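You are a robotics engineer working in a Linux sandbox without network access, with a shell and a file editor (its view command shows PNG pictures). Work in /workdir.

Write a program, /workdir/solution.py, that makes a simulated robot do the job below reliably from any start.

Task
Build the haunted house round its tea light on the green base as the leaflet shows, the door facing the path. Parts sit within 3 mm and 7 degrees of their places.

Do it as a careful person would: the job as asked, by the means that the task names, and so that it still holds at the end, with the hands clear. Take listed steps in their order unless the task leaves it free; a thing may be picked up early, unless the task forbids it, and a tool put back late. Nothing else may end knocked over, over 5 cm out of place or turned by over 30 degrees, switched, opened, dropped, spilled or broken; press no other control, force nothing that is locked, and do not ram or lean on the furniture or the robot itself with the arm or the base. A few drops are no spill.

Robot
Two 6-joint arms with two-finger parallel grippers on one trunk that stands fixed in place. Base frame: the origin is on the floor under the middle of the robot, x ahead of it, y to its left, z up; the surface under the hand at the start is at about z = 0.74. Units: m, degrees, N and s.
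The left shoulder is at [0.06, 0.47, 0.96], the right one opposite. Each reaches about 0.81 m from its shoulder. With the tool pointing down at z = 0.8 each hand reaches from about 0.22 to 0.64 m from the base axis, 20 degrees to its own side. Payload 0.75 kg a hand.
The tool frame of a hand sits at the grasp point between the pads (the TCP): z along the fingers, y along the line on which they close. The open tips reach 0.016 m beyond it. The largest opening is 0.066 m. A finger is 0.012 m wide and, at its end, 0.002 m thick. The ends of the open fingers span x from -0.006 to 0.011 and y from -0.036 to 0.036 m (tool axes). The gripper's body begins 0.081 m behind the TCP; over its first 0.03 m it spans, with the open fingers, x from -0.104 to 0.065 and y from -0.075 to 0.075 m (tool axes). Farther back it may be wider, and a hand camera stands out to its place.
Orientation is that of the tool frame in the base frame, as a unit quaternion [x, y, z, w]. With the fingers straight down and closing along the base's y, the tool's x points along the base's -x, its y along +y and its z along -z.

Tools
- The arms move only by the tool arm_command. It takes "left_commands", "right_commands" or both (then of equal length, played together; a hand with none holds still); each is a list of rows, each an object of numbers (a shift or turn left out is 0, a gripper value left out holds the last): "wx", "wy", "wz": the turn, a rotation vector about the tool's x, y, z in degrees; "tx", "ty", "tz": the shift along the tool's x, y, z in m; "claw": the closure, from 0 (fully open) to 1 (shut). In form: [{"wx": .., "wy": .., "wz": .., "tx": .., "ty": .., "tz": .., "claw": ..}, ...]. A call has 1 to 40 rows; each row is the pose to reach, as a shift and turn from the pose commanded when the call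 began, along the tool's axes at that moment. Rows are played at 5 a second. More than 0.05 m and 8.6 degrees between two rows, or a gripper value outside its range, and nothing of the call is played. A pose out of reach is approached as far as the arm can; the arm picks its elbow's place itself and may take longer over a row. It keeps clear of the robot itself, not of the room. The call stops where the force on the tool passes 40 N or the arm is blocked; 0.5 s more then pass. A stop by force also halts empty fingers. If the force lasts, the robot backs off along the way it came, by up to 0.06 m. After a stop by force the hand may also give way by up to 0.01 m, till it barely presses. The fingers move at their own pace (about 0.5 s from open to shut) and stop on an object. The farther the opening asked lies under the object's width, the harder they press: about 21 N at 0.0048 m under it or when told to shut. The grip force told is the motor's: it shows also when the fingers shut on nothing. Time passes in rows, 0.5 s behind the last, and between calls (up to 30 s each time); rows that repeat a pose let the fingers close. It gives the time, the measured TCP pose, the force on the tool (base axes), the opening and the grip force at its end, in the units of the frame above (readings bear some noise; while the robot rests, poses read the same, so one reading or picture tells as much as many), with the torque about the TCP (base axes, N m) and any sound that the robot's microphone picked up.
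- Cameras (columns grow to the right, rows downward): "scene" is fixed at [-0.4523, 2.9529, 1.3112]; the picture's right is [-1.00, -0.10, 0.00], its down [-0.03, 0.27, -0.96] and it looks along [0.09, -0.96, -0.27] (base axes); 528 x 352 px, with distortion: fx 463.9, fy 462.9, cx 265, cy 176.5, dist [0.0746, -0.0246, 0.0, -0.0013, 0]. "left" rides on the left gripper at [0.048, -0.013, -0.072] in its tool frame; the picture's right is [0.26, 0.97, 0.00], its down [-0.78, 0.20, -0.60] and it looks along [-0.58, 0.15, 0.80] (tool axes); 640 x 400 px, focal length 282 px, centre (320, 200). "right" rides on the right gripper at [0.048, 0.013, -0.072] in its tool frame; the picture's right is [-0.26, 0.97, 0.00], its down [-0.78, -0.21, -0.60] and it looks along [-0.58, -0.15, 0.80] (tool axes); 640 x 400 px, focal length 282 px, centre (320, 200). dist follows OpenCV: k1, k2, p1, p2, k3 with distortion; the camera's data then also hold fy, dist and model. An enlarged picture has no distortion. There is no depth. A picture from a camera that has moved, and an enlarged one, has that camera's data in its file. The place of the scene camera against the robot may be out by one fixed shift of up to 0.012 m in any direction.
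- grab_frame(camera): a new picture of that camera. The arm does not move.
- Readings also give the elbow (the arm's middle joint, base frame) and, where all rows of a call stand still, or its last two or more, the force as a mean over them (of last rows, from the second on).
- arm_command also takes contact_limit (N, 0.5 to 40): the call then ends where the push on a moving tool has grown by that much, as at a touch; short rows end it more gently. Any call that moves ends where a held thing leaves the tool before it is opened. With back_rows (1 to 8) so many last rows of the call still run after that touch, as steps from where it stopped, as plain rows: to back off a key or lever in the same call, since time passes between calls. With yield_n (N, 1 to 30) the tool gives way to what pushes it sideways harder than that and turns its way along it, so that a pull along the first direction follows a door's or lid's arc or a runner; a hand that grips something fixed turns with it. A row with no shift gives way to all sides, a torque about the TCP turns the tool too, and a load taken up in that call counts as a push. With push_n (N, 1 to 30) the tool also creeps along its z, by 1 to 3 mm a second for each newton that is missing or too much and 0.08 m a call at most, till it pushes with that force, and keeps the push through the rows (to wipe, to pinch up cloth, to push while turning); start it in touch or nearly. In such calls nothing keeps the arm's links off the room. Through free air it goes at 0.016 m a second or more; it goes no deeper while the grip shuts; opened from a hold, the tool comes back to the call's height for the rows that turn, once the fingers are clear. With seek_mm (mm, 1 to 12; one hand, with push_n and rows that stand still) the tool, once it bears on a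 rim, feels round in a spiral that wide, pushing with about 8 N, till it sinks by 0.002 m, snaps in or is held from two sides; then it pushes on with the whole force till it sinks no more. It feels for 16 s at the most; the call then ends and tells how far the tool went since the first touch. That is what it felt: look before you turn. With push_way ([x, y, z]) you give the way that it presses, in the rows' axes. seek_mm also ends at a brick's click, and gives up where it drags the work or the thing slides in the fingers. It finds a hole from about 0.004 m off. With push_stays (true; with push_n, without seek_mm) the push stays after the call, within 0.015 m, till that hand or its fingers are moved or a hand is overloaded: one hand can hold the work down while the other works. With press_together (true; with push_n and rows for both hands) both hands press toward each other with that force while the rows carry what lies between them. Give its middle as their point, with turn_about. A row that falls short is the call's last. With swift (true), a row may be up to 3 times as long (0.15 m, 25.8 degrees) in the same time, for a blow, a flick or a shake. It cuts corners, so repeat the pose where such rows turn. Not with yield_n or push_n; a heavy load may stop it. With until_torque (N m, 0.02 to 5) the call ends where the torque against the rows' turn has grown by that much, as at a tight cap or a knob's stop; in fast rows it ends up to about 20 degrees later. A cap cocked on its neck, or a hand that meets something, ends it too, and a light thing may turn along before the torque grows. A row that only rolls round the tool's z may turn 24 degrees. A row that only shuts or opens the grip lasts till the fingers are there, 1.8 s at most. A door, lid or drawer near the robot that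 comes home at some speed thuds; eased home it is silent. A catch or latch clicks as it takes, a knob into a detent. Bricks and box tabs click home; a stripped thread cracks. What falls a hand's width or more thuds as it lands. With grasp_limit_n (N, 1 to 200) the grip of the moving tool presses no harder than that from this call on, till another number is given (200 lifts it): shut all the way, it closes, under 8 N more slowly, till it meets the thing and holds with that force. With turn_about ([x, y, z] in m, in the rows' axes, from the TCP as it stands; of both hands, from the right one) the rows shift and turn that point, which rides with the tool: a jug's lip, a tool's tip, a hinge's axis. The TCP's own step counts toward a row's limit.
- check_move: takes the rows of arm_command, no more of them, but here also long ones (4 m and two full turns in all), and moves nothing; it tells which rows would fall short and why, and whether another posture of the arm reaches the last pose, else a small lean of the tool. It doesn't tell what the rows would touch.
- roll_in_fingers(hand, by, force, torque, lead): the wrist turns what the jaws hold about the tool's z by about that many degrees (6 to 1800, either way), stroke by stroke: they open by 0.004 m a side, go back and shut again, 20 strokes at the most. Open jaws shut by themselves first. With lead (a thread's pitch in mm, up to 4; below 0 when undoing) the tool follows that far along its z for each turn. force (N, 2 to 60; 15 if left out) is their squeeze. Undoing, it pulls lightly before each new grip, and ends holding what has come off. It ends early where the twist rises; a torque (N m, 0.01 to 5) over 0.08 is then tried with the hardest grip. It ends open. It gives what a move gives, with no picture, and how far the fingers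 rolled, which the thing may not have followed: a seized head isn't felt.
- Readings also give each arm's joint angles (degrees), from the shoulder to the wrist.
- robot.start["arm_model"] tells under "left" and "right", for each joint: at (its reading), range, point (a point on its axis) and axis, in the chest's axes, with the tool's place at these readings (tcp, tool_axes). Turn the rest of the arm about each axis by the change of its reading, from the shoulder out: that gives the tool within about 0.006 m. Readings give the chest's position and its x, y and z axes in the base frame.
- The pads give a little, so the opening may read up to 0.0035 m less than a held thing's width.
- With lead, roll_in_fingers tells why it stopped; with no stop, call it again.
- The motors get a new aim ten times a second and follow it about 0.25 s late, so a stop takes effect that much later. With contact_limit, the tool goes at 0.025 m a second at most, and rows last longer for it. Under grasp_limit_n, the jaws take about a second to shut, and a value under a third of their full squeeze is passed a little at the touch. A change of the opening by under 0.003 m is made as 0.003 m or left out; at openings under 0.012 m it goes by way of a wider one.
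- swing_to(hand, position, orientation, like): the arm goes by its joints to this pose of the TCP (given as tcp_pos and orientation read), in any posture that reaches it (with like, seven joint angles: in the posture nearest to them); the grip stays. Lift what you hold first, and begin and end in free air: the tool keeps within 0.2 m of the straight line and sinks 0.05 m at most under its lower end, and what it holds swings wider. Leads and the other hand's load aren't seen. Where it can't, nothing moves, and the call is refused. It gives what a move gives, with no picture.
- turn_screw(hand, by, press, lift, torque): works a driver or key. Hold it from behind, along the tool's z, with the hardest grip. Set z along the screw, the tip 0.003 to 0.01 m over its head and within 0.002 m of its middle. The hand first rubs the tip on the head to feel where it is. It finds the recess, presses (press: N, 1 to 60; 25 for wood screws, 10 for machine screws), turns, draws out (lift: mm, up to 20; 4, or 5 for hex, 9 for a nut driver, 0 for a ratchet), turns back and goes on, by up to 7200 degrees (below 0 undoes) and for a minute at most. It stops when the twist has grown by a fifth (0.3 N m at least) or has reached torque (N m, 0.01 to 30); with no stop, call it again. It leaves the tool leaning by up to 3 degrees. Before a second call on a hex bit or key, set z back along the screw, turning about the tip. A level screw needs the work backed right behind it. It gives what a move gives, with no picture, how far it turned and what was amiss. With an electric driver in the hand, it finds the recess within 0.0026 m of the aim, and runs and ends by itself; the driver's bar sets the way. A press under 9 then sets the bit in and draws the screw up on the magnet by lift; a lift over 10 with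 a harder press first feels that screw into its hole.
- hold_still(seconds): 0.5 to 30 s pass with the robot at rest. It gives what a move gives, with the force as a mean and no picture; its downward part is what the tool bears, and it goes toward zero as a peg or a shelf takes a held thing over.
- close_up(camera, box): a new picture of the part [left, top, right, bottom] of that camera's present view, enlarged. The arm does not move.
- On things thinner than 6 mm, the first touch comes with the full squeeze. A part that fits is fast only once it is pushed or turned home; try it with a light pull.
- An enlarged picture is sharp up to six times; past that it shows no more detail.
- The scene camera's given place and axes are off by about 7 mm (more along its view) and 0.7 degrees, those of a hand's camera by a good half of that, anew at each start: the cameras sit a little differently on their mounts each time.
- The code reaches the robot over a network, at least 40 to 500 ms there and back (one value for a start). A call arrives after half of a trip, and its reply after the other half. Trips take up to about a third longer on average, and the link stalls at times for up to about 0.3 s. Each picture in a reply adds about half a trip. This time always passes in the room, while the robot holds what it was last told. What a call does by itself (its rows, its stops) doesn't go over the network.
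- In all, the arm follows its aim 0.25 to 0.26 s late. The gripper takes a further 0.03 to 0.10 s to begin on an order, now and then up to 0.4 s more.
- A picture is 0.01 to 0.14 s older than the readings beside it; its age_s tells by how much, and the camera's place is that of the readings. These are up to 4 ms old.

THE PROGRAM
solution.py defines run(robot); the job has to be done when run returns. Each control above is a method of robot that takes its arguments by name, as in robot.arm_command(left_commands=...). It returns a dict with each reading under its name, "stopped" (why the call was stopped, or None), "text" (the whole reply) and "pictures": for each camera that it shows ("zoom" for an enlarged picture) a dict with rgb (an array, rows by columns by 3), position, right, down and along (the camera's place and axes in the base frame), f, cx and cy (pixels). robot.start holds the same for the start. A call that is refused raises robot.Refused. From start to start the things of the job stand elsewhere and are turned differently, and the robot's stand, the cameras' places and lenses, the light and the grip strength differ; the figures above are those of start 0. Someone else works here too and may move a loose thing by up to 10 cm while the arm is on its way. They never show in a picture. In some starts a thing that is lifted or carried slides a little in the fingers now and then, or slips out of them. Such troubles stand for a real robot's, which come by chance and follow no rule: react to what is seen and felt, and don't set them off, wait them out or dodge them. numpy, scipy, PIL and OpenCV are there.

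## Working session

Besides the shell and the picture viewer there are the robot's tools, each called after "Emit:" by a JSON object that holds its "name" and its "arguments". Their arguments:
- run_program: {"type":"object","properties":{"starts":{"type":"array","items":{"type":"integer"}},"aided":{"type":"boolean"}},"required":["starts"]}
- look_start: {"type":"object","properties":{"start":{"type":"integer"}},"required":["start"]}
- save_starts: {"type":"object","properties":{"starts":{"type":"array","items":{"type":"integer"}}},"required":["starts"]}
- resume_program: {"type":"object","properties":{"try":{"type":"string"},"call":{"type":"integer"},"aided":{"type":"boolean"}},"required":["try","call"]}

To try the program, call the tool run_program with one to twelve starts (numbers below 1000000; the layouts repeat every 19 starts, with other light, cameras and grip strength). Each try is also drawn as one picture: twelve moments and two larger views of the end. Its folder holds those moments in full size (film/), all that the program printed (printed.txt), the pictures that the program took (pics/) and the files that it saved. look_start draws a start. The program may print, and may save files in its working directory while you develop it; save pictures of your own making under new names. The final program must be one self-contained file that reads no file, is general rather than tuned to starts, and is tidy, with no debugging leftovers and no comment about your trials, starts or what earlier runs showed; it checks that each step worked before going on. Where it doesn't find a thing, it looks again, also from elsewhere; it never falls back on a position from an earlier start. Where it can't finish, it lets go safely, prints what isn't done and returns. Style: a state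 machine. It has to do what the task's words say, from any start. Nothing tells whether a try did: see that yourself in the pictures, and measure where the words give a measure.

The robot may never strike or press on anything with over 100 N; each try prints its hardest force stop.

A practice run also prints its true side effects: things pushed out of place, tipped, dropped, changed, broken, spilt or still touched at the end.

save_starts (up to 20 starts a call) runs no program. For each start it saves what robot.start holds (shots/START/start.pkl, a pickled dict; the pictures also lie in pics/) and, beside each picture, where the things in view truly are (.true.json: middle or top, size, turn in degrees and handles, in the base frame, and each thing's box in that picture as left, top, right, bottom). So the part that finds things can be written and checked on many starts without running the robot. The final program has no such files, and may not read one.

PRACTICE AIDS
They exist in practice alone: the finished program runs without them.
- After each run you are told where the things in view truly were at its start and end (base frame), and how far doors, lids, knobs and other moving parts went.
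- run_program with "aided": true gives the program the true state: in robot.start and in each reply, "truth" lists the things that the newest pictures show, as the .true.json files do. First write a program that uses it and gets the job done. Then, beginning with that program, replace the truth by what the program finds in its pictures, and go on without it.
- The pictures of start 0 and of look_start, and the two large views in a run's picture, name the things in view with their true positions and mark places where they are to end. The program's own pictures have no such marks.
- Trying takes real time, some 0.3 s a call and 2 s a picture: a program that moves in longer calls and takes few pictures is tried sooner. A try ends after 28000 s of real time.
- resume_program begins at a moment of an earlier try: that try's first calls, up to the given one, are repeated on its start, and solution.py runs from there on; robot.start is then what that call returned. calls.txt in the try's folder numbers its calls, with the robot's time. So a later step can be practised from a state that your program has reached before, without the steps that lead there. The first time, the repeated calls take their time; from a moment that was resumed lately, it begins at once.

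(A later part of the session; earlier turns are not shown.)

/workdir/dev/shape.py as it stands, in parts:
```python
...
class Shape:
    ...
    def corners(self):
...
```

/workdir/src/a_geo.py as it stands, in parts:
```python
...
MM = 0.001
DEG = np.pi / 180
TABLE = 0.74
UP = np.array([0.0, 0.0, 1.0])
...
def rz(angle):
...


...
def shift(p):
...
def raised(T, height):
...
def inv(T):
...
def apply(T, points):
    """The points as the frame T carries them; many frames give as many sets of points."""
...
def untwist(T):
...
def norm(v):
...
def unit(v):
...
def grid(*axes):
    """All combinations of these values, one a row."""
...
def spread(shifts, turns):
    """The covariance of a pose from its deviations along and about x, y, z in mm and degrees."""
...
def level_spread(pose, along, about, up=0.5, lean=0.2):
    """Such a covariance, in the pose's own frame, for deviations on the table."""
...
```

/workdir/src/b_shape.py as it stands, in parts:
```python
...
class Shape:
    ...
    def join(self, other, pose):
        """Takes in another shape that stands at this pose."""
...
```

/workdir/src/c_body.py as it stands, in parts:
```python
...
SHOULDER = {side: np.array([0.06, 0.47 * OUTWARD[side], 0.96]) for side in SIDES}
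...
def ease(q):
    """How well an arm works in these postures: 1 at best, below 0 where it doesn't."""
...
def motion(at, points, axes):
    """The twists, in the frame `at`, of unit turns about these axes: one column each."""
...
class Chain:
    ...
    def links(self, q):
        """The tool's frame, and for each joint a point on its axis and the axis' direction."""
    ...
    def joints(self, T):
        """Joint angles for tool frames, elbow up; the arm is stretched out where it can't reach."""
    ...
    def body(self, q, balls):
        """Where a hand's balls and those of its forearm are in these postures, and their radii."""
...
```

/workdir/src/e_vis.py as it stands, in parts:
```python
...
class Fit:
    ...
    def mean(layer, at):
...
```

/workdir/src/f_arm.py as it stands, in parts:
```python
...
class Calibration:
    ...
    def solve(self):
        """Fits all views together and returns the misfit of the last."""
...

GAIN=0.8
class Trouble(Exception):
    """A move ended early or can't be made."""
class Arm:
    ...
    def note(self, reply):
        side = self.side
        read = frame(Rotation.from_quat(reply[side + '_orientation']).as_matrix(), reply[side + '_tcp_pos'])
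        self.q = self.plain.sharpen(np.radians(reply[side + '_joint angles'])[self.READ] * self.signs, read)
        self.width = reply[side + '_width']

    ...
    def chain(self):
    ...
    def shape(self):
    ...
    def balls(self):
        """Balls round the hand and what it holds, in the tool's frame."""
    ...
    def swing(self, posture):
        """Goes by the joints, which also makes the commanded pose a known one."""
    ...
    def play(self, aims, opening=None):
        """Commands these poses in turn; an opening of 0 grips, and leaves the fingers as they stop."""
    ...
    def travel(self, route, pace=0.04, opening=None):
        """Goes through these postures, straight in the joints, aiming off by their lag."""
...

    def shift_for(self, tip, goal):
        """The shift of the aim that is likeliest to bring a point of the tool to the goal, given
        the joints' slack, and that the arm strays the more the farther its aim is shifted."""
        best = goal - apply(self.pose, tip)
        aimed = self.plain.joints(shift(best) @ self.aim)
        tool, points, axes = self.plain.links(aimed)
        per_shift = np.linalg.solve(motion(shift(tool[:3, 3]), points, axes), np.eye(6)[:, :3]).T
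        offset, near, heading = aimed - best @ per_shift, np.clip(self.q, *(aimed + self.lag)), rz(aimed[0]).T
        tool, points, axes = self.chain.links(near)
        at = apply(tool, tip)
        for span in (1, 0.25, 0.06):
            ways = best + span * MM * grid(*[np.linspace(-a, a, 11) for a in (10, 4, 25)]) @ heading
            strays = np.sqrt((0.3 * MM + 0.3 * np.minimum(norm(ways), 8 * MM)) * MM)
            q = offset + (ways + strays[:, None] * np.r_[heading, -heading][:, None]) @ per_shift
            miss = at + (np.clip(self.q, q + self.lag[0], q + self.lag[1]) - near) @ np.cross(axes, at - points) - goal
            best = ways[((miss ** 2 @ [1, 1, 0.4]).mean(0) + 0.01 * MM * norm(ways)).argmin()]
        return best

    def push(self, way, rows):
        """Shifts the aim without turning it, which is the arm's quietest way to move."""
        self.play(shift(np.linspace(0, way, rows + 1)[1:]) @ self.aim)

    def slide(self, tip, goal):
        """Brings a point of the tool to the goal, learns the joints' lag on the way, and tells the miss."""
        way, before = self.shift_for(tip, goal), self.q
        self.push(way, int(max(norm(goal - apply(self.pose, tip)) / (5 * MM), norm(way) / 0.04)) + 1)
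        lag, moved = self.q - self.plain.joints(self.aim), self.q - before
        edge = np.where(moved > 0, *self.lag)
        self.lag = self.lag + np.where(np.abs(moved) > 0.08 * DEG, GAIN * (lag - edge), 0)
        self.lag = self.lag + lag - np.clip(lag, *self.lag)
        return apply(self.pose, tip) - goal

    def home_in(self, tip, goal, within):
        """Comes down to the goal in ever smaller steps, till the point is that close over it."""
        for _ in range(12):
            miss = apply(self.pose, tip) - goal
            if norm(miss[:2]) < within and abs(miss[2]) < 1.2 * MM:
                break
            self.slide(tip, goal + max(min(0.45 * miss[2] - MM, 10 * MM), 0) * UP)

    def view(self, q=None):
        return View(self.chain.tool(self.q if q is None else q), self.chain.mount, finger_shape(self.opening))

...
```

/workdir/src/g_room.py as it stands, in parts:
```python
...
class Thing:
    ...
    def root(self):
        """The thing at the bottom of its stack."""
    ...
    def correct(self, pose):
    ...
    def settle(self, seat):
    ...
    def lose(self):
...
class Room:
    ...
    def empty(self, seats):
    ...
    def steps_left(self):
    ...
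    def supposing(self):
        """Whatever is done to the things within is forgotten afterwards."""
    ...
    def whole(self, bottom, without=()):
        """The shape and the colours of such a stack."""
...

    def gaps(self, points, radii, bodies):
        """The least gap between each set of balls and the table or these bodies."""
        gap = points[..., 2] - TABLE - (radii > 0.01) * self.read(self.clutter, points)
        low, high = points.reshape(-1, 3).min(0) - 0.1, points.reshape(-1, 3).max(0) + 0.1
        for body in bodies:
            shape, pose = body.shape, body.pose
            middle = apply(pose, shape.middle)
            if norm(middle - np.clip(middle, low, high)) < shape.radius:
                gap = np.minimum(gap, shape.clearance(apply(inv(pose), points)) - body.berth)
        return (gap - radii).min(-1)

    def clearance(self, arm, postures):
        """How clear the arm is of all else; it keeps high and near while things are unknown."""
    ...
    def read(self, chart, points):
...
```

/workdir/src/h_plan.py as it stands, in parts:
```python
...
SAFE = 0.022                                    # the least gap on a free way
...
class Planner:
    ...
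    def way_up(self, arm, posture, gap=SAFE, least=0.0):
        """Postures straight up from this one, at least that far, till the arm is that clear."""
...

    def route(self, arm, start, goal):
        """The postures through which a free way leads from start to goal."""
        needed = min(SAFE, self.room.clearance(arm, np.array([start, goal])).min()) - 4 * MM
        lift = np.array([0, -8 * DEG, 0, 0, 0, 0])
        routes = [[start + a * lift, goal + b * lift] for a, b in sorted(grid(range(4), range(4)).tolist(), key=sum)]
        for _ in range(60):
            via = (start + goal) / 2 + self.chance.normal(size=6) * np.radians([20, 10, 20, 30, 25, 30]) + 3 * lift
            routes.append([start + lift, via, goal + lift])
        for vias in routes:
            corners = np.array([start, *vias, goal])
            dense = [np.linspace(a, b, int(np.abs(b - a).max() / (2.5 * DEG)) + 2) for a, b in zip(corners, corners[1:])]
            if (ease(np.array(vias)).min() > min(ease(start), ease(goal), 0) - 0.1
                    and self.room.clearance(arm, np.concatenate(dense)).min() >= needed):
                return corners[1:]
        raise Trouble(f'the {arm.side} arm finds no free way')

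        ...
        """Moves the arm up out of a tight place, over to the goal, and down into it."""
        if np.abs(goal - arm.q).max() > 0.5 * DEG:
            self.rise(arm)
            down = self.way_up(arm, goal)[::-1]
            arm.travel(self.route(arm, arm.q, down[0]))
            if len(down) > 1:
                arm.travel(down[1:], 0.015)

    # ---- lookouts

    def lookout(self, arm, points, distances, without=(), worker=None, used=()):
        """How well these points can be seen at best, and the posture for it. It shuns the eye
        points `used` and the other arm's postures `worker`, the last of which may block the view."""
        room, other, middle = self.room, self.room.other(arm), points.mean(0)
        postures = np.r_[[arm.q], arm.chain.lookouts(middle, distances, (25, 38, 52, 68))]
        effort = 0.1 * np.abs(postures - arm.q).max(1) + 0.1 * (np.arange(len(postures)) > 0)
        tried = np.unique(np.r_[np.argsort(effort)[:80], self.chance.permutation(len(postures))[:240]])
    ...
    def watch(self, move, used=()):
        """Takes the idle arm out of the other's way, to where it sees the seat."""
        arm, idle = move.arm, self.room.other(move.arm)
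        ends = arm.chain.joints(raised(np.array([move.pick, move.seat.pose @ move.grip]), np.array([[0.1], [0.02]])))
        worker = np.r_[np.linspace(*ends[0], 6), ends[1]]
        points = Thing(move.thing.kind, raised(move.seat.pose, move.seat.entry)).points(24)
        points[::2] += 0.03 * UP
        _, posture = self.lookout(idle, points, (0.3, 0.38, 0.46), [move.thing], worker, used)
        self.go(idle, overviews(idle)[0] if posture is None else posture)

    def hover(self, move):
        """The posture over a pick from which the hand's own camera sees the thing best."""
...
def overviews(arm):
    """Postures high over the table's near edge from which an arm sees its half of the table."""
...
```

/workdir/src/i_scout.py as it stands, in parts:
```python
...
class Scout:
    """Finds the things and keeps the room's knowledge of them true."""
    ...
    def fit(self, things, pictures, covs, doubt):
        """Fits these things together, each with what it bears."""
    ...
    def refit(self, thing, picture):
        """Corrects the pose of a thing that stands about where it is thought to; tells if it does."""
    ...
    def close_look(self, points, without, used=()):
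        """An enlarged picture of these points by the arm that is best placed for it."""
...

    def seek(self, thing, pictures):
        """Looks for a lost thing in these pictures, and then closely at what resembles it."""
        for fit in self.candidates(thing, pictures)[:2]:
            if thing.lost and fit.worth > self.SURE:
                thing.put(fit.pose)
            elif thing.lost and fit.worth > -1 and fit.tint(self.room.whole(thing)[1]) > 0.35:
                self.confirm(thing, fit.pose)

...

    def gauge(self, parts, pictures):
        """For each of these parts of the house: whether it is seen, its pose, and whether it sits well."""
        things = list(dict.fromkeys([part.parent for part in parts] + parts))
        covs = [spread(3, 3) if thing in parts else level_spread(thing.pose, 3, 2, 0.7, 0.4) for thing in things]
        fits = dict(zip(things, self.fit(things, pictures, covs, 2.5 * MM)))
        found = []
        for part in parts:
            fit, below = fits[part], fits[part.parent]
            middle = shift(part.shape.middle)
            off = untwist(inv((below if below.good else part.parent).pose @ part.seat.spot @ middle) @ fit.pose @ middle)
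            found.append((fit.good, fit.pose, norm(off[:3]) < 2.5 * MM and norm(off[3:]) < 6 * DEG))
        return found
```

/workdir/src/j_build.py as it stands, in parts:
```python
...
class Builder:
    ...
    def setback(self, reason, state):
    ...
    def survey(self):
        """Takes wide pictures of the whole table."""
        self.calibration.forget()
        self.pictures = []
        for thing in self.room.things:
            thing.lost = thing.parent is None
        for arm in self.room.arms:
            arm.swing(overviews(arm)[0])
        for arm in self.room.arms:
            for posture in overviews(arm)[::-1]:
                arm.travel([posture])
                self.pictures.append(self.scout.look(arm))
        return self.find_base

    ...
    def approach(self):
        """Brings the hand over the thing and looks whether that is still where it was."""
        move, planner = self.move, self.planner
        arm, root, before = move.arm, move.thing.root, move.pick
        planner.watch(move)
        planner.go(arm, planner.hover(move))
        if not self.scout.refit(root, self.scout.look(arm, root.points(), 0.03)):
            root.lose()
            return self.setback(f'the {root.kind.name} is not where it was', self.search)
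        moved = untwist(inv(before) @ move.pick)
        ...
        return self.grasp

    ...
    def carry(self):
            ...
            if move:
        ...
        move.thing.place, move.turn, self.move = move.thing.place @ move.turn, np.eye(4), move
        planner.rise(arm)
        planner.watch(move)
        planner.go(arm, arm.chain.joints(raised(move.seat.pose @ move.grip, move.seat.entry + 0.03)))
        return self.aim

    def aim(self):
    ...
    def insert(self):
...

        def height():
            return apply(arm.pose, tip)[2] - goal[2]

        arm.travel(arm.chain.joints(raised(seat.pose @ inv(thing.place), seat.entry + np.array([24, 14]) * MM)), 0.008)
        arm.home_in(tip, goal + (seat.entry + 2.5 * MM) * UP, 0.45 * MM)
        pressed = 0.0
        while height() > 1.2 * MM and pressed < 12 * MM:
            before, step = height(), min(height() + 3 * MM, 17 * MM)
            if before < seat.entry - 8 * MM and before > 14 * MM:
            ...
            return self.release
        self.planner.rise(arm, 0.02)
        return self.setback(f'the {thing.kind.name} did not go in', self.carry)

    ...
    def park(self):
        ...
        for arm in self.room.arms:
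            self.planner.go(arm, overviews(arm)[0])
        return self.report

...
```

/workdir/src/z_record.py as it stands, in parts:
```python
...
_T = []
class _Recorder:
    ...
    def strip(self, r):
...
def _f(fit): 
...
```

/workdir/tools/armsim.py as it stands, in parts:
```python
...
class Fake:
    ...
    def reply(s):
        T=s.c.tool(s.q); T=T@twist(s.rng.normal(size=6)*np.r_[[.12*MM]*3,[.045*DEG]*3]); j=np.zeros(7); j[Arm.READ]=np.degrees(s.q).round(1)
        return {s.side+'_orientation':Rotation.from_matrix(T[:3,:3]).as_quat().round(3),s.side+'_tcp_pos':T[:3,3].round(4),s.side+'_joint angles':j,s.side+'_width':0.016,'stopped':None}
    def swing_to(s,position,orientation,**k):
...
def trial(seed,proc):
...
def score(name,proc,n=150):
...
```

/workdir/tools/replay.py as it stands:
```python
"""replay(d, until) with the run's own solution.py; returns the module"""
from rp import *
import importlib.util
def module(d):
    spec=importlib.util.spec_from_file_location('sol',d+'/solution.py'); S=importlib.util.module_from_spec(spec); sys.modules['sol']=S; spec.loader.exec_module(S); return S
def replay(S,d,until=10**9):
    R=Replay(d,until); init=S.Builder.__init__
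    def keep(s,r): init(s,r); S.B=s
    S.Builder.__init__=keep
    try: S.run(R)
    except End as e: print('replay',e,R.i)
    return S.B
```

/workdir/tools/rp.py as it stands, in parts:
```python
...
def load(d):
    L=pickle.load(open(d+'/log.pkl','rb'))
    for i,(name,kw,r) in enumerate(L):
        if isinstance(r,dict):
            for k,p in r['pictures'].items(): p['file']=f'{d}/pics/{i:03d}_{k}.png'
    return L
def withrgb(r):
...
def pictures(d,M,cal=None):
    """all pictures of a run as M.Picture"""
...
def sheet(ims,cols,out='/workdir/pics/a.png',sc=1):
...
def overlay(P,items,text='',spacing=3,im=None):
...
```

```bash
cd /workdir/tools && python - <<'E'
s=open('rp.py').read()
s=s.replace("""    for i,(name,kw,r) in enumerate(L):
        if isinstance(r,dict):
            for k,p in r['pictures'].items(): p['file']=f'{d}/pics/{i:03d}_{k}.png'
""","""    F=sorted([f for f in glob.glob(d+'/pics/*.png') if not os.path.basename(f).startswith('000_')],key=lambda f:int(os.path.basename(f).split('_')[0]))
    for i,(name,kw,r) in enumerate(L):
        if isinstance(r,dict):
            for k,p in r['pictures'].items(): p['file']=f'{d}/pics/000_{k}.png' if i==0 else F.pop(0) if F else None
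""")
open('rp.py','w').write(s)
E
export OMP_NUM_THREADS=1; (time timeout 570 python t15.py ../runs/020_start22 > /tmp/a22.txt 2>&1) 2>/tmp/t22 & timeout 570 python t15.py ../runs/020_start25 > /tmp/a25.txt 2>&1; wait; cut -c1-420 /tmp/a22.txt | head -60; cut -c1-420 /tmp/a25.txt | head -30; cat /tmp/t22
```

```text
Setback: the post did not go in
Setback: the post did not go in
Setback: the post did not go in
Setback: the post did not go in
220 right ['run', 'carry', 'go'] load post start [ 34.45  42.14  66.75  -4.37  78.81 -44.25] goal [  68.28   45.17   59.6    -5.32   68.26 -126.71] ease 1.0 1.0 
    ['post holder 23', 'post 2', 'bat 9', 'tree -4', 'gravestone 12', 'gravestone 16', 'tea light 14', 'tea light 3', 'base 25'] z [ 0.49 -0.2   0.85] [0.29 0.05 0.86] other [0.44 0.24 1.  ]
Setback: the right arm finds no free way
223 right ['run', 'carry', 'go'] load post start [ 34.43  41.43  65.34  -4.42  81.72 -44.52] goal [  68.28   45.17   59.6    -5.32   68.26 -126.71] ease 1.0 1.0 
    ['post 31', 'post 4', 'bat 7', 'tree -6', 'gravestone 11', 'gravestone 15', 'tea light 17', 'tea light 4', 'base 25'] z [ 0.48 -0.2   0.86] [0.29 0.05 0.86] other [0.45 0.24 1.02]
Setback: the right arm finds no free way
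Setback: the post did not go in
Setback: the post did not go in
273 right ['run', 'approach', 'go'] load None start [  68.75   41.76   48.15   -5.95   83.82 -127.77] goal [ 34.59  41.42  66.54   3.45  71.96 133.47] ease 0.6211637757762657 1.0 
    ['ARM 9', 'ARM -9', 'ARM -3', 'ARM 5', 'ARM 12', 'ARM 51', 'tree 47', 'bat 42', 'bat 32'] z [0.29 0.05 0.95] [ 0.49 -0.16  0.85] other [0.4  0.2  1.01]
Setback: the right arm finds no free way
278 right ['run', 'approach', 'go'] load None start [  68.74   42.58   41.85   -5.94   89.79 -128.36] goal [ 34.59  41.42  66.54   3.45  71.96 133.47] ease 0.3789786745111363 1.0 
    ['ARM 12', 'ARM -0', 'ARM -5', 'ARM 6', 'ARM 14', 'ARM 48', 'leaflet 51', 'bat 45', 'bat 32'] z [0.29 0.05 0.97] [ 0.49 -0.16  0.85] other [0.4  0.2  1.02]
Setback: the right arm finds no free way
282 right ['run', 'approach', 'go'] load None start [  68.72   43.52   36.87   -5.85   93.86 -128.8 ] goal [ 34.59  41.42  66.54   3.45  71.96 133.47] ease 0.18731839163560304 1.0 
    ['ARM 12', 'ARM -12', 'ARM -3', 'ARM 9', 'ARM 5', 'ARM 42', 'leaflet 50', 'bat 47', 'bat 32'] z [0.29 0.05 0.99] [ 0.49 -0.16  0.85] other [0.4  0.2  1.04]
Setback: the right arm finds no free way
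286 right ['run', 'approach', 'go'] load None start [  68.72   45.71   29.3    -6.05   99.64 -129.64] goal [ 34.59  41.42  66.54   3.45  71.96 133.47] ease -0.1038131720682854 1.0 
    ['ARM 6', 'ARM -11', 'ARM -4', 'ARM 4', 'ARM 10', 'ARM 36', 'leaflet 48', 'bat 49', 'bat 32'] z [0.29 0.05 1.01] [ 0.49 -0.16  0.85] other [0.4  0.2  1.06]
Setback: the right arm finds no free way
Setback: the post did not go in
344 left ['run', 'carry', 'go'] load window wall start [ -37.83   14.25  116.76   12.21   65.65 -150.68] goal [-64.58  41.9   42.36  19.12  94.61 -84.73] ease 1.0 0.39835887244534113 
    ['door wall 26', 'door wall 35', 'window wall 31', 'base 72', 'ARM 5', 'ARM 1', 'ARM 1', 'ARM -5', 'ARM 7'] z [0.32 0.31 0.85] [0.35 0.   0.99] other [ 0.46 -0.15  0.98]
Setback: the left arm finds no free way
347 left ['run', 'carry', 'go'] load window wall start [ -37.87   11.66  115.61   11.87   69.33 -149.95] goal [-64.58  41.9   42.36  19.12  94.61 -84.73] ease 1.0 0.39835887244534113 
    ['door wall 25', 'door wall 35', 'window wall 30', 'window wall 74', 'upper storey 69', 'ARM 10', 'ARM -10', 'ARM -9', 'ARM 9'] z [0.32 0.31 0.87] [0.35 0.   0.99] other [ 0.46 -0.15  1.  ]
Setback: the left arm finds no free way
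380 left ['run', 'carry', 'go'] load window wall start [-26.76   8.35 122.78  -0.56  48.48  47.76] goal [-52.92  37.48  61.61  -0.64  81.21  15.03] ease 1.0 1.0 
    ['window wall 25', 'window wall 17', 'window wall 13', 'window wall 43', 'base 62', 'base 70', 'tea light 56', 'tea light 63', 'ARM 49'] z [0.36 0.32 0.85] [0.38 0.05 0.92] other [ 0.35 -0.22  1.01]
Setback: the left arm finds no free way
472 right ['approach', 'watch', 'go'] load None start [  20.03   37.35   58.79   55.04   88.3  -162.76] goal [ 108.77   34.49   78.21  -63.57   85.24 -160.25] ease 0.5242903267985047 0.7747402965963447 
    ['leaflet 64', 'ARM 46', 'ARM -2', 'ARM -48', 'ARM -67', 'ARM -54', 'ARM -44', 'ARM -7', 'ARM 52'] z [ 0.49 -0.14  1.01] [0.07 0.04 0.98] other [0.33 0.07 0.86]
Setback: the right arm finds no free way
Setback: the chimney did not go in
Setback: the chimney did not go in
695 right ['run', 'carry', 'go'] load gravestone start [ 45.2   30.92  94.31  21.45  40.58 132.45] goal [  75.38   40.65   46.01  -13.36   82.32 -121.89] ease 1.0 0.5387990980581814 
    ['post holder 27', 'upper storey 24', 'upper storey -0', 'roof -6', 'upper storey -21', 'roof -12', 'ARM 7', 'ARM -1', 'ARM 19'] z [ 0.38 -0.08  0.83] [0.25 0.08 0.98] other [0.42 0.17 0.9 ]
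Setback: the right arm finds no free way
698 right ['run', 'carry', 'go'] load gravestone start [ 45.23  29.03  93.68  20.16  43.52 133.93] goal [  75.38   40.65   46.01  -13.36   82.32 -121.89] ease 1.0 0.5387990980581814 
    ['post holder 44', 'upper storey 26', 'upper storey 3', 'roof -0', 'upper storey -16', 'roof -11', 'ARM 7', 'ARM -1', 'ARM 11'] z [ 0.38 -0.08  0.84] [0.25 0.08 0.98] other [0.42 0.17 0.92]
Setback: the right arm finds no free way
701 right ['run', 'carry', 'go'] load gravestone start [ 45.2   27.23  92.99  19.3   46.22 134.99] goal [  75.38   40.65   46.01  -13.36   82.32 -121.89] ease 1.0 0.5387990980581814 
    ['roof 46', 'upper storey 28', 'upper storey 15', 'roof 1', 'roof -16', 'roof -10', 'ARM 5', 'ARM 0', 'ARM 16'] z [ 0.38 -0.08  0.86] [0.25 0.08 0.98] other [0.42 0.17 0.93]
Setback: the right arm finds no free way
704 right ['run', 'carry', 'go'] load gravestone start [ 45.2   25.58  92.11  18.75  49.23 136.05] goal [  75.37   43.9    61.28  -14.99   64.6  -116.23] ease 1.0 1.0 
    ['roof 51', 'upper storey 33', 'upper storey 14', 'upper storey -4', 'roof -14', 'roof -19', 'roof -10', 'upper storey -3', 'upper storey 16'] z [ 0.38 -0.08  0.88] [0.25 0.08 0.87] other [0.42 0.17 0.95]
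Setback: the right arm finds no free way
707 right ['run', 'carry', 'go'] load gravestone start [ 45.24  23.96  91.06  17.74  52.07 137.4 ] goal [  75.38   42.71   59.55  -14.6    67.38 -117.21] ease 1.0 1.0 
    ['upper storey 58', 'upper storey 37', 'bat 22', 'bat 8', 'upper storey -9', 'roof -13', 'ARM -11', 'ARM 3', 'ARM 20'] z [ 0.37 -0.09  0.89] [0.25 0.08 0.89] other [0.42 0.17 0.96]
Setback: the right arm finds no free way
710 right ['run', 'carry', 'go'] load gravestone start [ 45.22  22.68  89.51  16.95  55.24 138.49] goal [  75.38   42.71   59.55  -14.6    67.38 -117.21] ease 1.0 1.0 
    ['upper storey 59', 'bat 42', 'bat 24', 'roof 13', 'roof -10', 'roof -13', 'roof -7', 'roof 9', 'upper storey 24'] z [ 0.37 -0.09  0.91] [0.25 0.08 0.89] other [0.42 0.17 0.98]
Setback: the right arm finds no free way
714 right ['run', 'carry', 'go'] load gravestone start [ 45.19  21.43  87.83  16.28  58.55 139.34] goal [  75.37   44.58   62.    -15.2    63.27 -115.75] ease 1.0 1.0 
    ['upper storey 61', 'bat 43', 'bat 30', 'roof 16', 'roof -9', 'roof -16', 'roof -10', 'upper storey -5', 'upper storey 15'] z [ 0.37 -0.09  0.93] [0.25 0.08 0.86] other [0.45 0.18 0.99]
Setback: the right arm finds no free way
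Setback: the tea light did not go in
Setback: the post did not go in
Setback: the post did not go in
Setback: the post did not go in
Setback: the window wall did not go in
338 left ['run', 'carry', 'go'] load window wall start [ -26.23   26.2    94.82   -1.95   59.74 -118.88] goal [-61.14  34.24  66.76  -1.83  79.63  20.86] ease 1.0 1.0 
    ['window wall 26', 'window wall 22', 'window wall 23', 'wall holder 51', 'base 58', 'tea light 59', 'tea light 59', 'post 38', 'post 29'] z [0.46 0.27 0.85] [0.31 0.02 0.92] other [ 0.19 -0.21  1.02]
Setback: the left arm finds no free way
Setback: the roof did not go in
Setback: the chimney does not sit well
Not done: chimney, bat, tree, gravestone.

real	1m48.684s
user	1m42.716s
sys	0m4.961s
```

```bash
cd /workdir
python - <<'E'
s=open('/workdir/src/f_arm.py').read()
s=s.replace("GAIN=0.8\n","")
a=s.index("    def shift_for(self"); b=s.index("    def view(self")
s=s[:a]+'''    def shift_for(self, tip, goal):
        """The shift of the aim that is likeliest to bring a point of the tool to the goal, given
        the joints' slack, and that the arm strays the more the farther its aim is shifted."""
        best = goal - apply(self.pose, tip)
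        aimed = self.plain.joints(shift(best) @ self.aim)
        tool, points, axes = self.plain.links(aimed)
        per_shift = np.linalg.solve(motion(shift(tool[:3, 3]), points, axes), np.eye(6)[:, :3]).T
        offset, near, heading = aimed - best @ per_shift, np.clip(self.q, *(aimed + self.lag)), rz(aimed[0]).T
        tool, points, axes = self.chain.links(near)
        at, astray = apply(tool, tip), unit([[1, 1, 1], [1, -1, -1], [-1, 1, -1], [-1, -1, 1]]) @ heading
        for spans, counts in (((7, 3, 26), (15, 5, 35)), ((0.8, 0.9, 1), (7, 7, 7))):
            ways = best + MM * grid(*[np.linspace(-a, a, n) for a, n in zip(spans, counts)]) @ heading
            strays = np.sqrt(0.3 * MM * np.minimum(norm(ways) + MM, 7 * MM))
            q = offset + (ways + strays[:, None] * astray[:, None]) @ per_shift
            miss = at + (np.clip(self.q, q + self.lag[0], q + self.lag[1]) - near) @ np.cross(axes, at - points) - goal
            best = ways[((miss ** 2).sum(-1).mean(0) + 0.005 * MM * norm(ways)).argmin()]
        return best

    def slide(self, tip, goal):
        """Brings a point of the tool to the goal without turning the aim, which is the arm's
        quietest way to move, and learns the joints' lag on the way."""
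        way, before = self.shift_for(tip, goal), self.q
        rows = int(max(norm(goal - apply(self.pose, tip)) / (5 * MM), norm(way) / 0.04)) + 1
        self.play(shift(np.linspace(0, way, rows + 1)[1:]) @ self.aim)
        lag, moved = self.q - self.plain.joints(self.aim), self.q - before
        self.lag = self.lag + np.where(np.abs(moved) > 0.08 * DEG, (lag - np.where(moved > 0, *self.lag)) / 2, 0)
        self.lag = self.lag + lag - np.clip(lag, *self.lag)

    def home_in(self, tip, goal, within):
        """Comes down to the goal in ever smaller steps, till the point is that close to it."""
        for tries in range(10):
            miss = apply(self.pose, tip) - goal
            if max(norm(miss[:2]) / within, abs(miss[2]) / (1.3 * MM)) < max(tries / 4, 1):
                break
            self.slide(tip, goal + np.clip(0.4 * miss[2] - 2 * MM, 0, 10 * MM) * UP)

    def lower(self, tip, goal, entry):
        """Lets a point of the tool down to the goal, in small steps near a rim that lies `entry`
        over it, and stops where something bears the tool. Tells the height that is left."""
        miss, free, urge, leeway = apply(self.pose, tip) - goal, self.borne, 0.0, 0.8 * MM
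        for _ in range(30):
            over = miss[2] - entry
            inside = over < -2 * MM
            if over > 2 * MM:
                free = self.borne
            if miss[2] < 0.8 * MM or self.borne - free > (7 if inside else 3.5) or urge > (5 if inside else 3) * MM:
                break
            step = min(miss[2], 15 * MM, -2 * over) if inside else max(1.3 * MM, 0.45 * over, over - 12 * MM)
            astray = norm(miss[:2]) > leeway and over > -0.5 * MM and over - step < 1.5 * MM
            if astray:
                step, leeway = max(over - 1.5 * MM, 0), leeway + 0.08 * MM
            self.slide(tip, goal + (miss[2] - step - urge * (not astray)) * UP)
            before, miss = miss, apply(self.pose, tip) - goal
            urge = 0.0 if before[2] - miss[2] > 0.4 * MM else urge + 0.8 * MM * (not astray)
        return miss[2]

'''+s[b:]
s=s.replace("self.width = reply[side + '_width']","self.width, self.borne = reply[side + '_width'], reply[side + '_contact_force'][2]")
open('/workdir/src/f_arm.py','w').write(s)
E
cd tools; sed -i "s/s.side+'_width':0.016,/s.side+'_width':0.016,s.side+'_contact_force':[0,0,0],/" armsim.py
cat > t16.py <<'E'
from armsim import *
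def proc(a,tip,goal): a.lower(tip,goal-.01*UP,.01)
score('lower',proc,300)
def t(seed):
    out={}
    def p(a,tip,goal):
        a.home_in(tip,goal,MM); out['m']=np.r_[(apply(a.pose,tip)-goal)*1000,a.robot.calls]; a.slide(tip,goal-.01*UP)
    trial(seed,p); return out['m']
X=np.array([t(s) for s in range(100)]); print(X.mean(0),X.std(0),np.abs(X).max(0))
E
export OMP_NUM_THREADS=1; time python t16.py
```

```text
lower cross rms 0.56  >1.0 0.117 >1.3 0.053 max 3.1 | end rms 0.78 z -10.3+-0.8 | calls 10.8 max 29
[-0.06 -0.01  0.04  3.63] [0.45 0.46 0.63 0.97] [1.02 0.96 1.87 7.  ]
real	0m13.556s
user	0m13.451s
sys	0m0.048s
```

```bash
cd /workdir/tools && python - <<'E'
from rp import *
for d in ('../runs/020_start22','../runs/020_start25'):
    T=open(d+'/trace.txt').read().split('\n')
    L=pickle.load(open(d+'/log.pkl','rb'))
    k=[l for l in T if l[:4].strip().isdigit() and (540<int(l[:4])<600 if '25' in d[-2:] else 712<int(l[:4]))]
    print('\n'.join(x[:230] for x in k[:60])); print()
E
cat ../runs/020_start22/printed.txt | tail -5
```

```text
 713 == choose t=1241 cpu=98
 713 == carry t=1241 cpu=98 width 6.7
 714 SETBACK the right arm finds no free way
 714 == recover t=1243 cpu=100
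 717 == choose t=1250 cpu=100
 717 == carry t=1250 cpu=100 width 6.7
 717 SETBACK the right arm finds no free way
 717 == recover t=1250 cpu=102
 720 == choose t=1256 cpu=102
 720 == carry t=1256 cpu=102 width 6.7
 720 SETBACK the right arm finds no free way
 720 == recover t=1256 cpu=104
 723 == choose t=1262 cpu=104
 723 == carry t=1262 cpu=104 width 6.7
 723 SETBACK the right arm finds no free way
 723 == recover t=1262 cpu=106
 725 == choose t=1267 cpu=106
 725 == carry t=1267 cpu=106 width 6.7
 725 SETBACK the right arm finds no free way
 725 == recover t=1267 cpu=108
 727 == choose t=1272 cpu=108
 727 == carry t=1272 cpu=108 width 6.7
 727 SETBACK the right arm finds no free way
 727 == recover t=1272 cpu=111
 729 == choose t=1277 cpu=111
 729 == carry t=1277 cpu=111 width 6.7
 729 SETBACK the right arm finds no free way
 729 == give_up t=1277 cpu=113
 729 == carry t=1277 cpu=113 width 6.7
 731 == aim t=1285 cpu=113 width 6.7
 733    fit gravestone: s0.87 n109 d[0.4 0.2 -1.3][0.3 -0.1 0.4]
 733    fit post holder: s0.91 n381 d[-0.5 0.5 0.1][0.0 0.1 0.6]
 733 == insert t=1285 cpu=113
 741    homed [-0.22 -0.08 0.12] in 7
 742    push [-0.0 -0.0 -15.6] -> [2.59 0.93 -5.14]
 743    push [-0.0 -0.0 -10.4] -> [3.75 2.16 -14.08]
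 744    push [0.0 0.0 11.8] -> [3.38 1.08 -14.00]
 744 == release t=1299 cpu=113
 747 == give_up t=1304 cpu=113
 747 == park t=1304 cpu=113
 749 == report t=1312 cpu=113

 542    homed [-0.07 -0.19 0.21] in 4
 543 == carry t=825 cpu=68 width 13.8
 546 == aim t=834 cpu=68 width 13.8
 548    fit chimney: s0.86 n127 d[-1.3 -0.3 -0.0][-0.2 -0.3 -0.1]
 548    fit roof: s0.91 n609 d[-0.8 -0.1 0.4][0.1 -0.4 0.2]
 548 == insert t=834 cpu=68
 558    homed [-0.01 -0.46 -0.14] in 9
 559    push [-0.0 -0.0 -15.4] -> [1.34 2.35 -11.25]
 560    push [-0.0 -0.0 -4.3] -> [3.14 3.15 -12.02]
 561    push [0.0 0.0 7.7] -> [2.84 1.64 -12.27]
 561 == release t=848 cpu=68
 564 == check t=852 cpu=68
 566    fit roof: s0.73 n617 d[1.7 1.7 -0.2][0.2 -0.0 -0.0]
 566    fit chimney: s0.40 n180 d[1.2 -0.8 -0.5][-0.6 -2.4 1.4]
 566    gauge 01
 568    fit roof: s0.58 n927 d[1.3 1.8 0.1][0.5 0.2 -0.2]
 568    fit chimney: s0.30 n275 d[2.3 1.8 0.4][1.4 -3.2 3.0]
 568    gauge 01
 570    fit roof: s0.65 n1352 d[1.6 1.7 -0.0][0.3 0.0 -0.0]
 570    fit chimney: s0.35 n373 d[-0.2 1.5 -0.5][3.0 1.0 -1.1]
 570    gauge 01
 570 SETBACK the chimney does not sit well
 570 == choose t=858 cpu=69
 570 == search t=858 cpu=69
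 572    cand chimney [216 -301 746] l86 s0.74 w1.3 t0.79 | [249 -269 740] l0 s0.64 w0.5 t0.79 | [441 125 746] l86 s0.28 w-2.8 t0.92
 574       match l0 s0.16 n150 w-4.7 t0.00
 574       match l86 s0.11 n130 w-5.0 t0.00
 574       match l180 s0.12 n136 w-5.0 t0.00
 574    confirm chimney False [217.0 -280.6 739.8] 0 l0
 575       match l0 s0.18 n112 w-3.9 t0.00
 575       match l86 s0.14 n101 w-4.1 t0.00
 575       match l180 s0.14 n107 w-4.3 t0.00
 575    confirm chimney False [267.2 -258.2 740.0] -10 l0
 579    cand chimney [386 -420 746] l86 s0.67 w0.8 t0.71 | [355 -342 740] l0 s0.48 w-0.5 t0.96
 581       match l0 s0.31 n106 w-2.5 t0.00
 581       match l86 s0.34 n99 w-2.1 t0.00
 581       match l180 s0.34 n89 w-1.9 t0.00
 581    confirm chimney False [419.0 -449.2 771.5] 55 l180
 582       match l0 s0.02 n120 w-5.8 t0.00
 582       match l86 s0.05 n96 w-4.9 t0.00
 582       match l180 s0.00 n130 w-6.3 t0.00
 582    confirm chimney False [369.2 -332.9 745.8] -96 l86
 587    cand chimney [386 194 746] l86 s0.33 w-2.7 t0.97
 592    cand chimney [180 240 746] l86 s0.31 w-3.0 t0.96 | [164 226 746] l86 s0.28 w-3.3 t0.84
 594    cand chimney 
 598    cand chimney 

Setback: the right arm finds no free way
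Setback: the right arm finds no free way
Setback: the right arm finds no free way
Setback: the right arm finds no free way
Not done: gravestone.
```

```bash
cd /workdir/tools && export OMP_NUM_THREADS=1 && cat > t17.py <<'E'
from replay import *
d='../runs/020_start25'; S=module(d); plain=S.Scout.gauge; ims=[]
def gauge(s,parts,pictures):
    if len(S._REC.log)>560:
        part=parts[0]; room=s.room
        for P in pictures[-2 if not ims else -1:]: ims.append(overlay(P,[(room.whole(room.base)[0],room.base.pose)],'before'))
        with room.supposing():
            f,=s.fit([room.base],pictures,[S.level_spread(room.base.pose,3,2,.7,.4)],.0025); print('base',S._f(f)); room.base.correct(f.pose)
            f,=s.fit([part.parent],pictures,[S.level_spread(part.parent.pose,3,2,.7,.4)],.0025); print('parent',S._f(f)); part.parent.correct(f.pose)
            print(plain(s,parts,pictures)[0][::2]); print(S._T[-3:])
    return plain(s,parts,pictures)
S.Scout.gauge=gauge
replay(S,d,571); sheet(ims,2)
E
python t17.py | tail -14
```

```text
base s0.42 n1045 d[2.9 -1.0 -0.1][-1.0 -0.4 0.1]
parent s0.84 n771 d[-0.8 0.6 0.6][0.5 0.5 -0.3]
(np.True_, np.True_)
[' 566    fit roof: s0.88 n607 d[0.4 -0.1 -0.5][0.4 -0.1 0.1]', ' 566    fit chimney: s0.80 n182 d[0.5 0.5 -0.5][0.8 0.8 -0.1]', ' 566    gauge 11']
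base s0.41 n1566 d[1.2 -0.6 1.0][-0.7 -0.0 0.1]
parent s0.83 n1204 d[0.1 0.8 -0.4][0.4 0.3 -0.4]
(np.True_, np.True_)
[' 568    fit roof: s0.88 n932 d[0.5 -0.1 -0.5][0.2 -0.2 0.1]', ' 568    fit chimney: s0.79 n278 d[0.6 0.2 -0.5][0.3 0.2 -0.3]', ' 568    gauge 11']
base s0.35 n2435 d[1.7 -1.5 0.0][-0.5 0.0 0.1]
parent s0.63 n1718 d[-0.3 2.2 0.2][0.6 0.3 0.0]
(np.True_, np.True_)
[' 570    fit roof: s0.90 n1346 d[0.2 -0.0 -0.3][-0.2 -0.2 -0.3]', ' 570    fit chimney: s0.79 n375 d[0.3 0.6 -0.3][-0.4 0.5 -0.4]', ' 570    gauge 11']
Setback: the chimney does not sit well
replay end 572
```

View /workdir/pics/a.png

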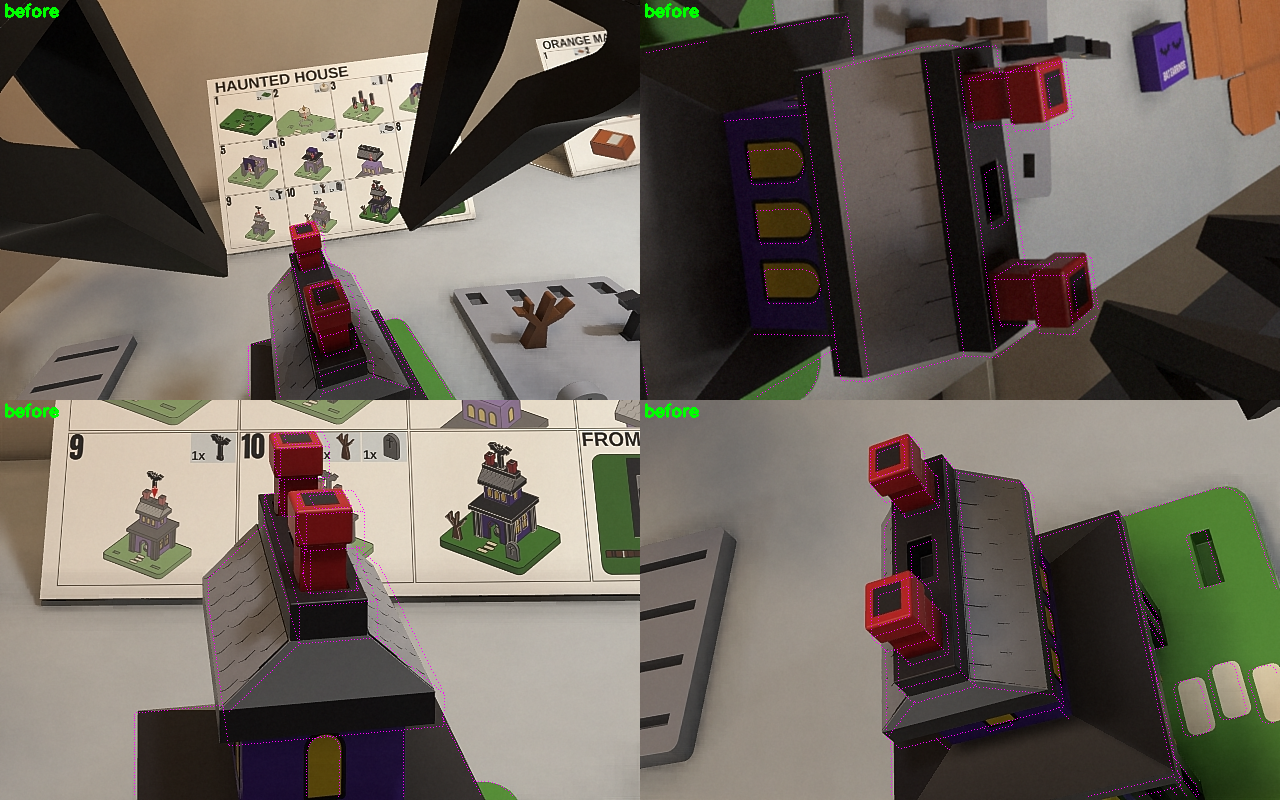

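```bash
cd /workdir && python - <<'E'
s=open('src/h_plan.py').read()
a=s.index("    def route(self"); b=s.index("    # ---- lookouts")
s=s[:a]+'''    def is_free(self, arm, corners, needed):
        """Whether the arm stays that clear on its way through these postures."""
        dense = np.concatenate([np.linspace(a, b, int(np.abs(b - a).max() / (2 * DEG)) + 2)
                                for a, b in zip(corners, corners[1:])])
        return all(self.room.clearance(arm, some).min() >= needed for some in (dense[::5], dense))

    def outlets(self, arm, posture, needed):
        """The posture, and those over it or nearer to the shoulder that are freely reached from it."""
        tool = arm.chain.tool(posture)
        inward = unit((SHOULDER[arm.side] - tool[:3, 3]) * [1, 1, 0])
        shifted = arm.chain.joints(shift(grid((0.03, 0.07, 0.13), (0, 0.05, 0.12)) @ [UP, inward]) @ tool)
        lifted = posture + np.outer([-8, -16, -24], [0, DEG, 0, 0, 0, 0])
        return [posture] + [q for q in np.r_[shifted, lifted]
                            if ease(q) > min(ease(posture), 0.1) - 0.1 and self.is_free(arm, [posture, q], needed)]

    def route(self, arm, start, goal):
        """The postures through which a free way leads from start to goal, if there is one."""
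        needed = min(SAFE, self.room.clearance(arm, np.array([start, goal])).min()) - 4 * MM
        if self.is_free(arm, [start, goal], needed):
            return [goal]
        routes = [[a, b] for a in self.outlets(arm, start, needed) for b in self.outlets(arm, goal, needed)]
        for k in self.chance.integers(len(routes), size=120):
            via = np.mean(routes[k], 0) + np.radians(self.chance.normal([0, -15, 10, 0, 0, 0], [20, 15, 25, 30, 25, 30]))
            routes += [[routes[k][0], via, routes[k][1]]] * bool(ease(via) > 0.1)
        routes.sort(key=lambda vias: norm(np.diff([start, *vias, goal], axis=0) * [2, 2, 1.5, 1, 1, 0.5]).sum())
        return next((vias + [goal] for vias in routes if self.is_free(arm, vias, needed)), None)

    def way(self, arm, goal):
        """The legs, each with its pace, up out of a tight place, over to the goal and down into it."""
        up, down = self.way_up(arm, arm.q), self.way_up(arm, goal)[::-1]
        other = [self.room.other(arm)]
        near, far = (self.room.gaps(*arm.chain.body(q, arm.balls()), other, False).min() for q in (up[:1], np.r_[up, down]))
        route = far > min(near, 0.01) - 4 * MM and self.route(arm, up[-1], down[0])
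        return route and [(up[1:], 0.015), (route, 0.04), (down[1:], 0.015)]

    def follow(self, arm, way):
        if not way:
            raise Trouble(f'the {arm.side} arm finds no free way')
        for postures, pace in way:
            if len(postures):
                arm.travel(postures, pace)

    def rise(self, arm, least=0.0):
        self.follow(arm, [(self.way_up(arm, arm.q, SAFE, least)[1:], 0.015)])

    def go(self, arm, goal):
        """Takes the arm to a posture; if it must, the other arm makes room first."""
        if np.abs(goal - arm.q).max() > 0.5 * DEG:
            way, other = self.way(arm, goal), self.room.other(arm)
            if not way:
                self.follow(other, self.way(other, aside(other)))
            self.follow(arm, way or self.way(arm, goal))

'''+s[b:]
s=s.replace("self.go(idle, overviews(idle)[0] if posture is None else posture)","self.go(idle, aside(idle) if posture is None else posture)")
s+='''

def aside(arm):
    """A posture in which an arm is out of the other's way."""
    return overviews(arm)[0]
'''
open('src/h_plan.py','w').write(s)

s=open('src/g_room.py').read()
s=s.replace('''    def gaps(self, points, radii, bodies):
        """The least gap between each set of balls and the table or these bodies."""
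        gap = points[..., 2] - TABLE - (radii > 0.01) * self.read(self.clutter, points)
''','''    def gaps(self, points, radii, bodies, table=True):
        """The least gap between each set of balls and these bodies, or the table with what may be on it."""
        gap = points[..., 2] - TABLE - (radii > 0.01) * self.read(self.clutter, points) + (0 if table else 1)
''')
open('src/g_room.py','w').write(s)

s=open('src/i_scout.py').read()
s=s.replace("self.planner.go(arm, overviews(arm)[0])","self.planner.go(arm, aside(arm))")
a=s.index("    def gauge(self")
s=s[:a]+'''    def gauge(self, parts, pictures):
        """For each of these seated parts: whether it is seen, its pose, and whether it sits well."""
        supports = list(dict.fromkeys(part.parent for part in parts))
        for support in supports:
            fit, = self.fit([support], pictures, [level_spread(support.pose, 3, 2, 0.7, 0.4)], 4 * MM)
            if fit.good:
                support.correct(fit.pose)
            else:
                self.refit(support.root, pictures[-1])
        things = list(dict.fromkeys(supports + parts))
        covs = [spread(3, 3) if thing in parts else level_spread(thing.pose, 3, 2, 0.7, 0.4) for thing in things]
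        fits = dict(zip(things, self.fit(things, pictures, covs, 2.5 * MM)))
        found = []
        for part in parts:
            fit, below = fits[part], fits[part.parent]
            middle = shift(part.shape.middle)
            off = untwist(inv((below if below.good else part.parent).pose @ part.seat.spot @ middle) @ fit.pose @ middle)
            found.append((fit.good, fit.pose, norm(off[:3]) < 2.5 * MM and norm(off[3:]) < 6 * DEG))
        return found
'''
s=s.replace('''    def seek(self, thing, pictures):
        """Looks for a lost thing in these pictures, and then closely at what resembles it."""
''','''    def try_seats(self, thing):
        """Looks whether a lost part sits in one of the empty seats near which it was last."""
        room, last = self.room, thing.pose
        for seat in room.empty(room.slots) + sum(room.steps_left()[:1], []):
            near = norm((seat.pose - last)[:2, 3]) < 0.025
            if thing.lost and near and seat.kind is thing.kind and not seat.support.root.lost:
                thing.settle(seat)
                (seen, _, sits), = self.gauge([thing], [self.close_look(thing.points(), [thing])])
                if not (seen and sits):
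                    thing.lose()

    def seek(self, thing, pictures):
        """Looks for a lost thing in these pictures, and then closely at what resembles it."""
''')
open('src/i_scout.py','w').write(s)

s=open('src/j_build.py').read()
a=s.index("        def height():"); b=s.index("        self.planner.rise(arm, 0.02)\n        return self.setback(f'the {thing.kind.name} did not go in'")
s=s[:a].rstrip('\n')+'''
        arm.travel(arm.chain.joints(raised(seat.pose @ inv(thing.place), seat.entry + np.array([24, 14]) * MM)), 0.008)
        if arm.lower(tip, goal, seat.entry) < np.clip(0.4 * seat.entry, 2 * MM, 6 * MM):
            return self.release
'''+s[b:]
s=s.replace("self.planner.go(arm, overviews(arm)[0])","self.planner.go(arm, aside(arm))").replace("arm.swing(overviews(arm)[0])","arm.swing(aside(arm))")
s=s.replace('''        planner.rise(arm)
        planner.watch(move)
        planner.go(arm, arm.chain.joints(raised(move.seat.pose @ move.grip, move.seat.entry + 0.03)))
''','''        planner.go(arm, arm.chain.joints(raised(move.seat.pose @ move.grip, move.seat.entry + 0.03)))
        planner.watch(move)
''')
s=s.replace('''        planner.watch(move)
        planner.go(arm, planner.hover(move))
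''','''        planner.go(arm, planner.hover(move))
        planner.watch(move)
''')
open('src/j_build.py','w').write(s)
E
cat tools/sim.py | head -80
```

```text
"""offline rooms from the truth"""
from rp import *
import h_plan as M,time
from h_plan import *
K={'graveyard base':BASE,'battery tea light':LIGHT,'upper storey':STOREY,'slate roof':ROOF,'chimney':CHIMNEY}
def room_of(n):
    class R: start=pickle.load(open(f'/workdir/shots/{n}/start.pkl','rb'))
    cal=Calibration(); arms=[Arm(R,s,cal) for s in SIDES]; room=Room(arms); T=truth(n)
    for a in arms: a.q=overviews(a)[0]
    P=lambda t:frame(rz(t['yaw']*DEG),t['centre'][:2]+[TABLE])
    for t in T:
        if t['name'] in K:
            next(x for x in room.every(K[t['name']]) if x.lost).put(P(t))
    posts=[t for t in T if 'corner post' in t['name']]; p=P(posts[0]); p[:2,3]=np.mean([t['centre'][:2] for t in posts],0); room.every(POST_RACK)[0].put(p@spot(0,-58))
    walls=[t for t in T if t['name']=='window wall']; d=[t for t in T if t['name']=='door wall']
    room.every(WALL_RACK)[0].put(P(d[0])@spot(0,48) if d else P(min(walls,key=lambda t:t['centre'][0]))@spot(0,16))
    if n==4:
        c=room.every(CHIMNEY); c[0].put(shift([.399,-.2195,TABLE])@frame(rz(100*DEG))@CHIMNEY.rests[1]); c[1].put(frame(rz(.3),[.626,.058,TABLE]))
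    C=np.vstack([apply(t.pose,t.shape.corners) for t in room.solids()]); C=C[(C[:,1]>-.16)&(C[:,1]<.28)]
    room.leaflet.put(frame(rz(-np.pi/2),[max(C[:,0].max()+.035,.57),.06,TABLE]))
    X=room.cells; room.bare[:]=((X[:,0]>.2)&(X[:,1]>-.42)&(X[:,1]<.45)).reshape(room.bare.shape); room.chart([])
    for t in room.things:
        if t.lost:
            f=room.leeway(room.solids()).ravel(); t.put(shift(X[np.argmax(np.minimum(f,.05)-.1*norm(X-[.4,-.2 if t.kind is CHIMNEY else .3,TABLE]))]))
    return room
def draw(room,text,extra=[]):
    k=330; im=np.full((int(.62*k),int(1.1*k),3),255,np.uint8); px=lambda p:np.c_[(0.6-p[:,1])*k,(0.8-p[:,0])*k].astype(np.int32)
    col={BASE:(60,160,60),WALL:(140,40,200),DOOR:(255,120,0),STOREY:(140,40,200),ROOF:(70,70,90),CHIMNEY:(230,0,0),POST_RACK:(170,170,170),WALL_RACK:(170,170,170),LIGHT:(255,200,0),LEAFLET:(220,220,200)}
    for t in room.solids(): cv2.fillConvexPoly(im,cv2.convexHull(px(apply(t.pose,t.shape.corners))),col.get(t.kind,(0,0,0)))
    cv2.polylines(im,[px(apply(room.base.pose,np.array([[0,0,0],[0,-.07,0]])))],False,(255,255,255),2)
    for t in extra: cv2.polylines(im,[cv2.convexHull(px(apply(t.pose,t.shape.corners)))],True,(0,0,255))
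    cv2.putText(im,text,(4,16),0,0.5,(0,0,0)); im[-1]=0; im[:,-1]=0; return im
def do(m): m.thing.settle(m.seat)
def tilt(T): return lean_of(T@frame(DOWN))/DEG
if __name__=='__main__':
  ims=[]
  for n in map(int,sys.argv[2:]):
    room=room_of(n); pl=Planner(room); t0=time.time(); old=[]; line=''
    for m in pl.arrangement():
        old.append(Thing(m.thing.kind,m.thing.pose)); do(m); line+=f' {m.thing.kind.name} {m.arm.side[0]} {m.cost:.2f} t{tilt(m.grip):.0f} w{m.width*1000:.0f}'
    ims.append(draw(room,str(n),old)); line+=f' ({time.time()-t0:.0f}s)'; k=0
    while room.steps_left() and k<22:
        k+=1; seats=room.steps_left()[0]; m=pl.next_move(seats)
        if not m: m=pl.detour(seats); line+=' DETOUR'
        if not m: line+=' FAIL '+seats[0].kind.name; room.spare(seats[0].kind)[0].settle(seats[0]); continue
        line+=f' {m.thing.kind.name[:2]}{m.arm.side[0].upper()}{tilt(m.grip):.0f}'+(f'[{m.cost:.1f}]' if m.cost>.4 else '')+('t' if m.opening-m.width<.006 else ''); do(m)
    print(n,line,f'{time.time()-t0:.0f}s',flush=True)
  sheet(ims,5,out=f'/workdir/pics/{sys.argv[1]}.png')
```

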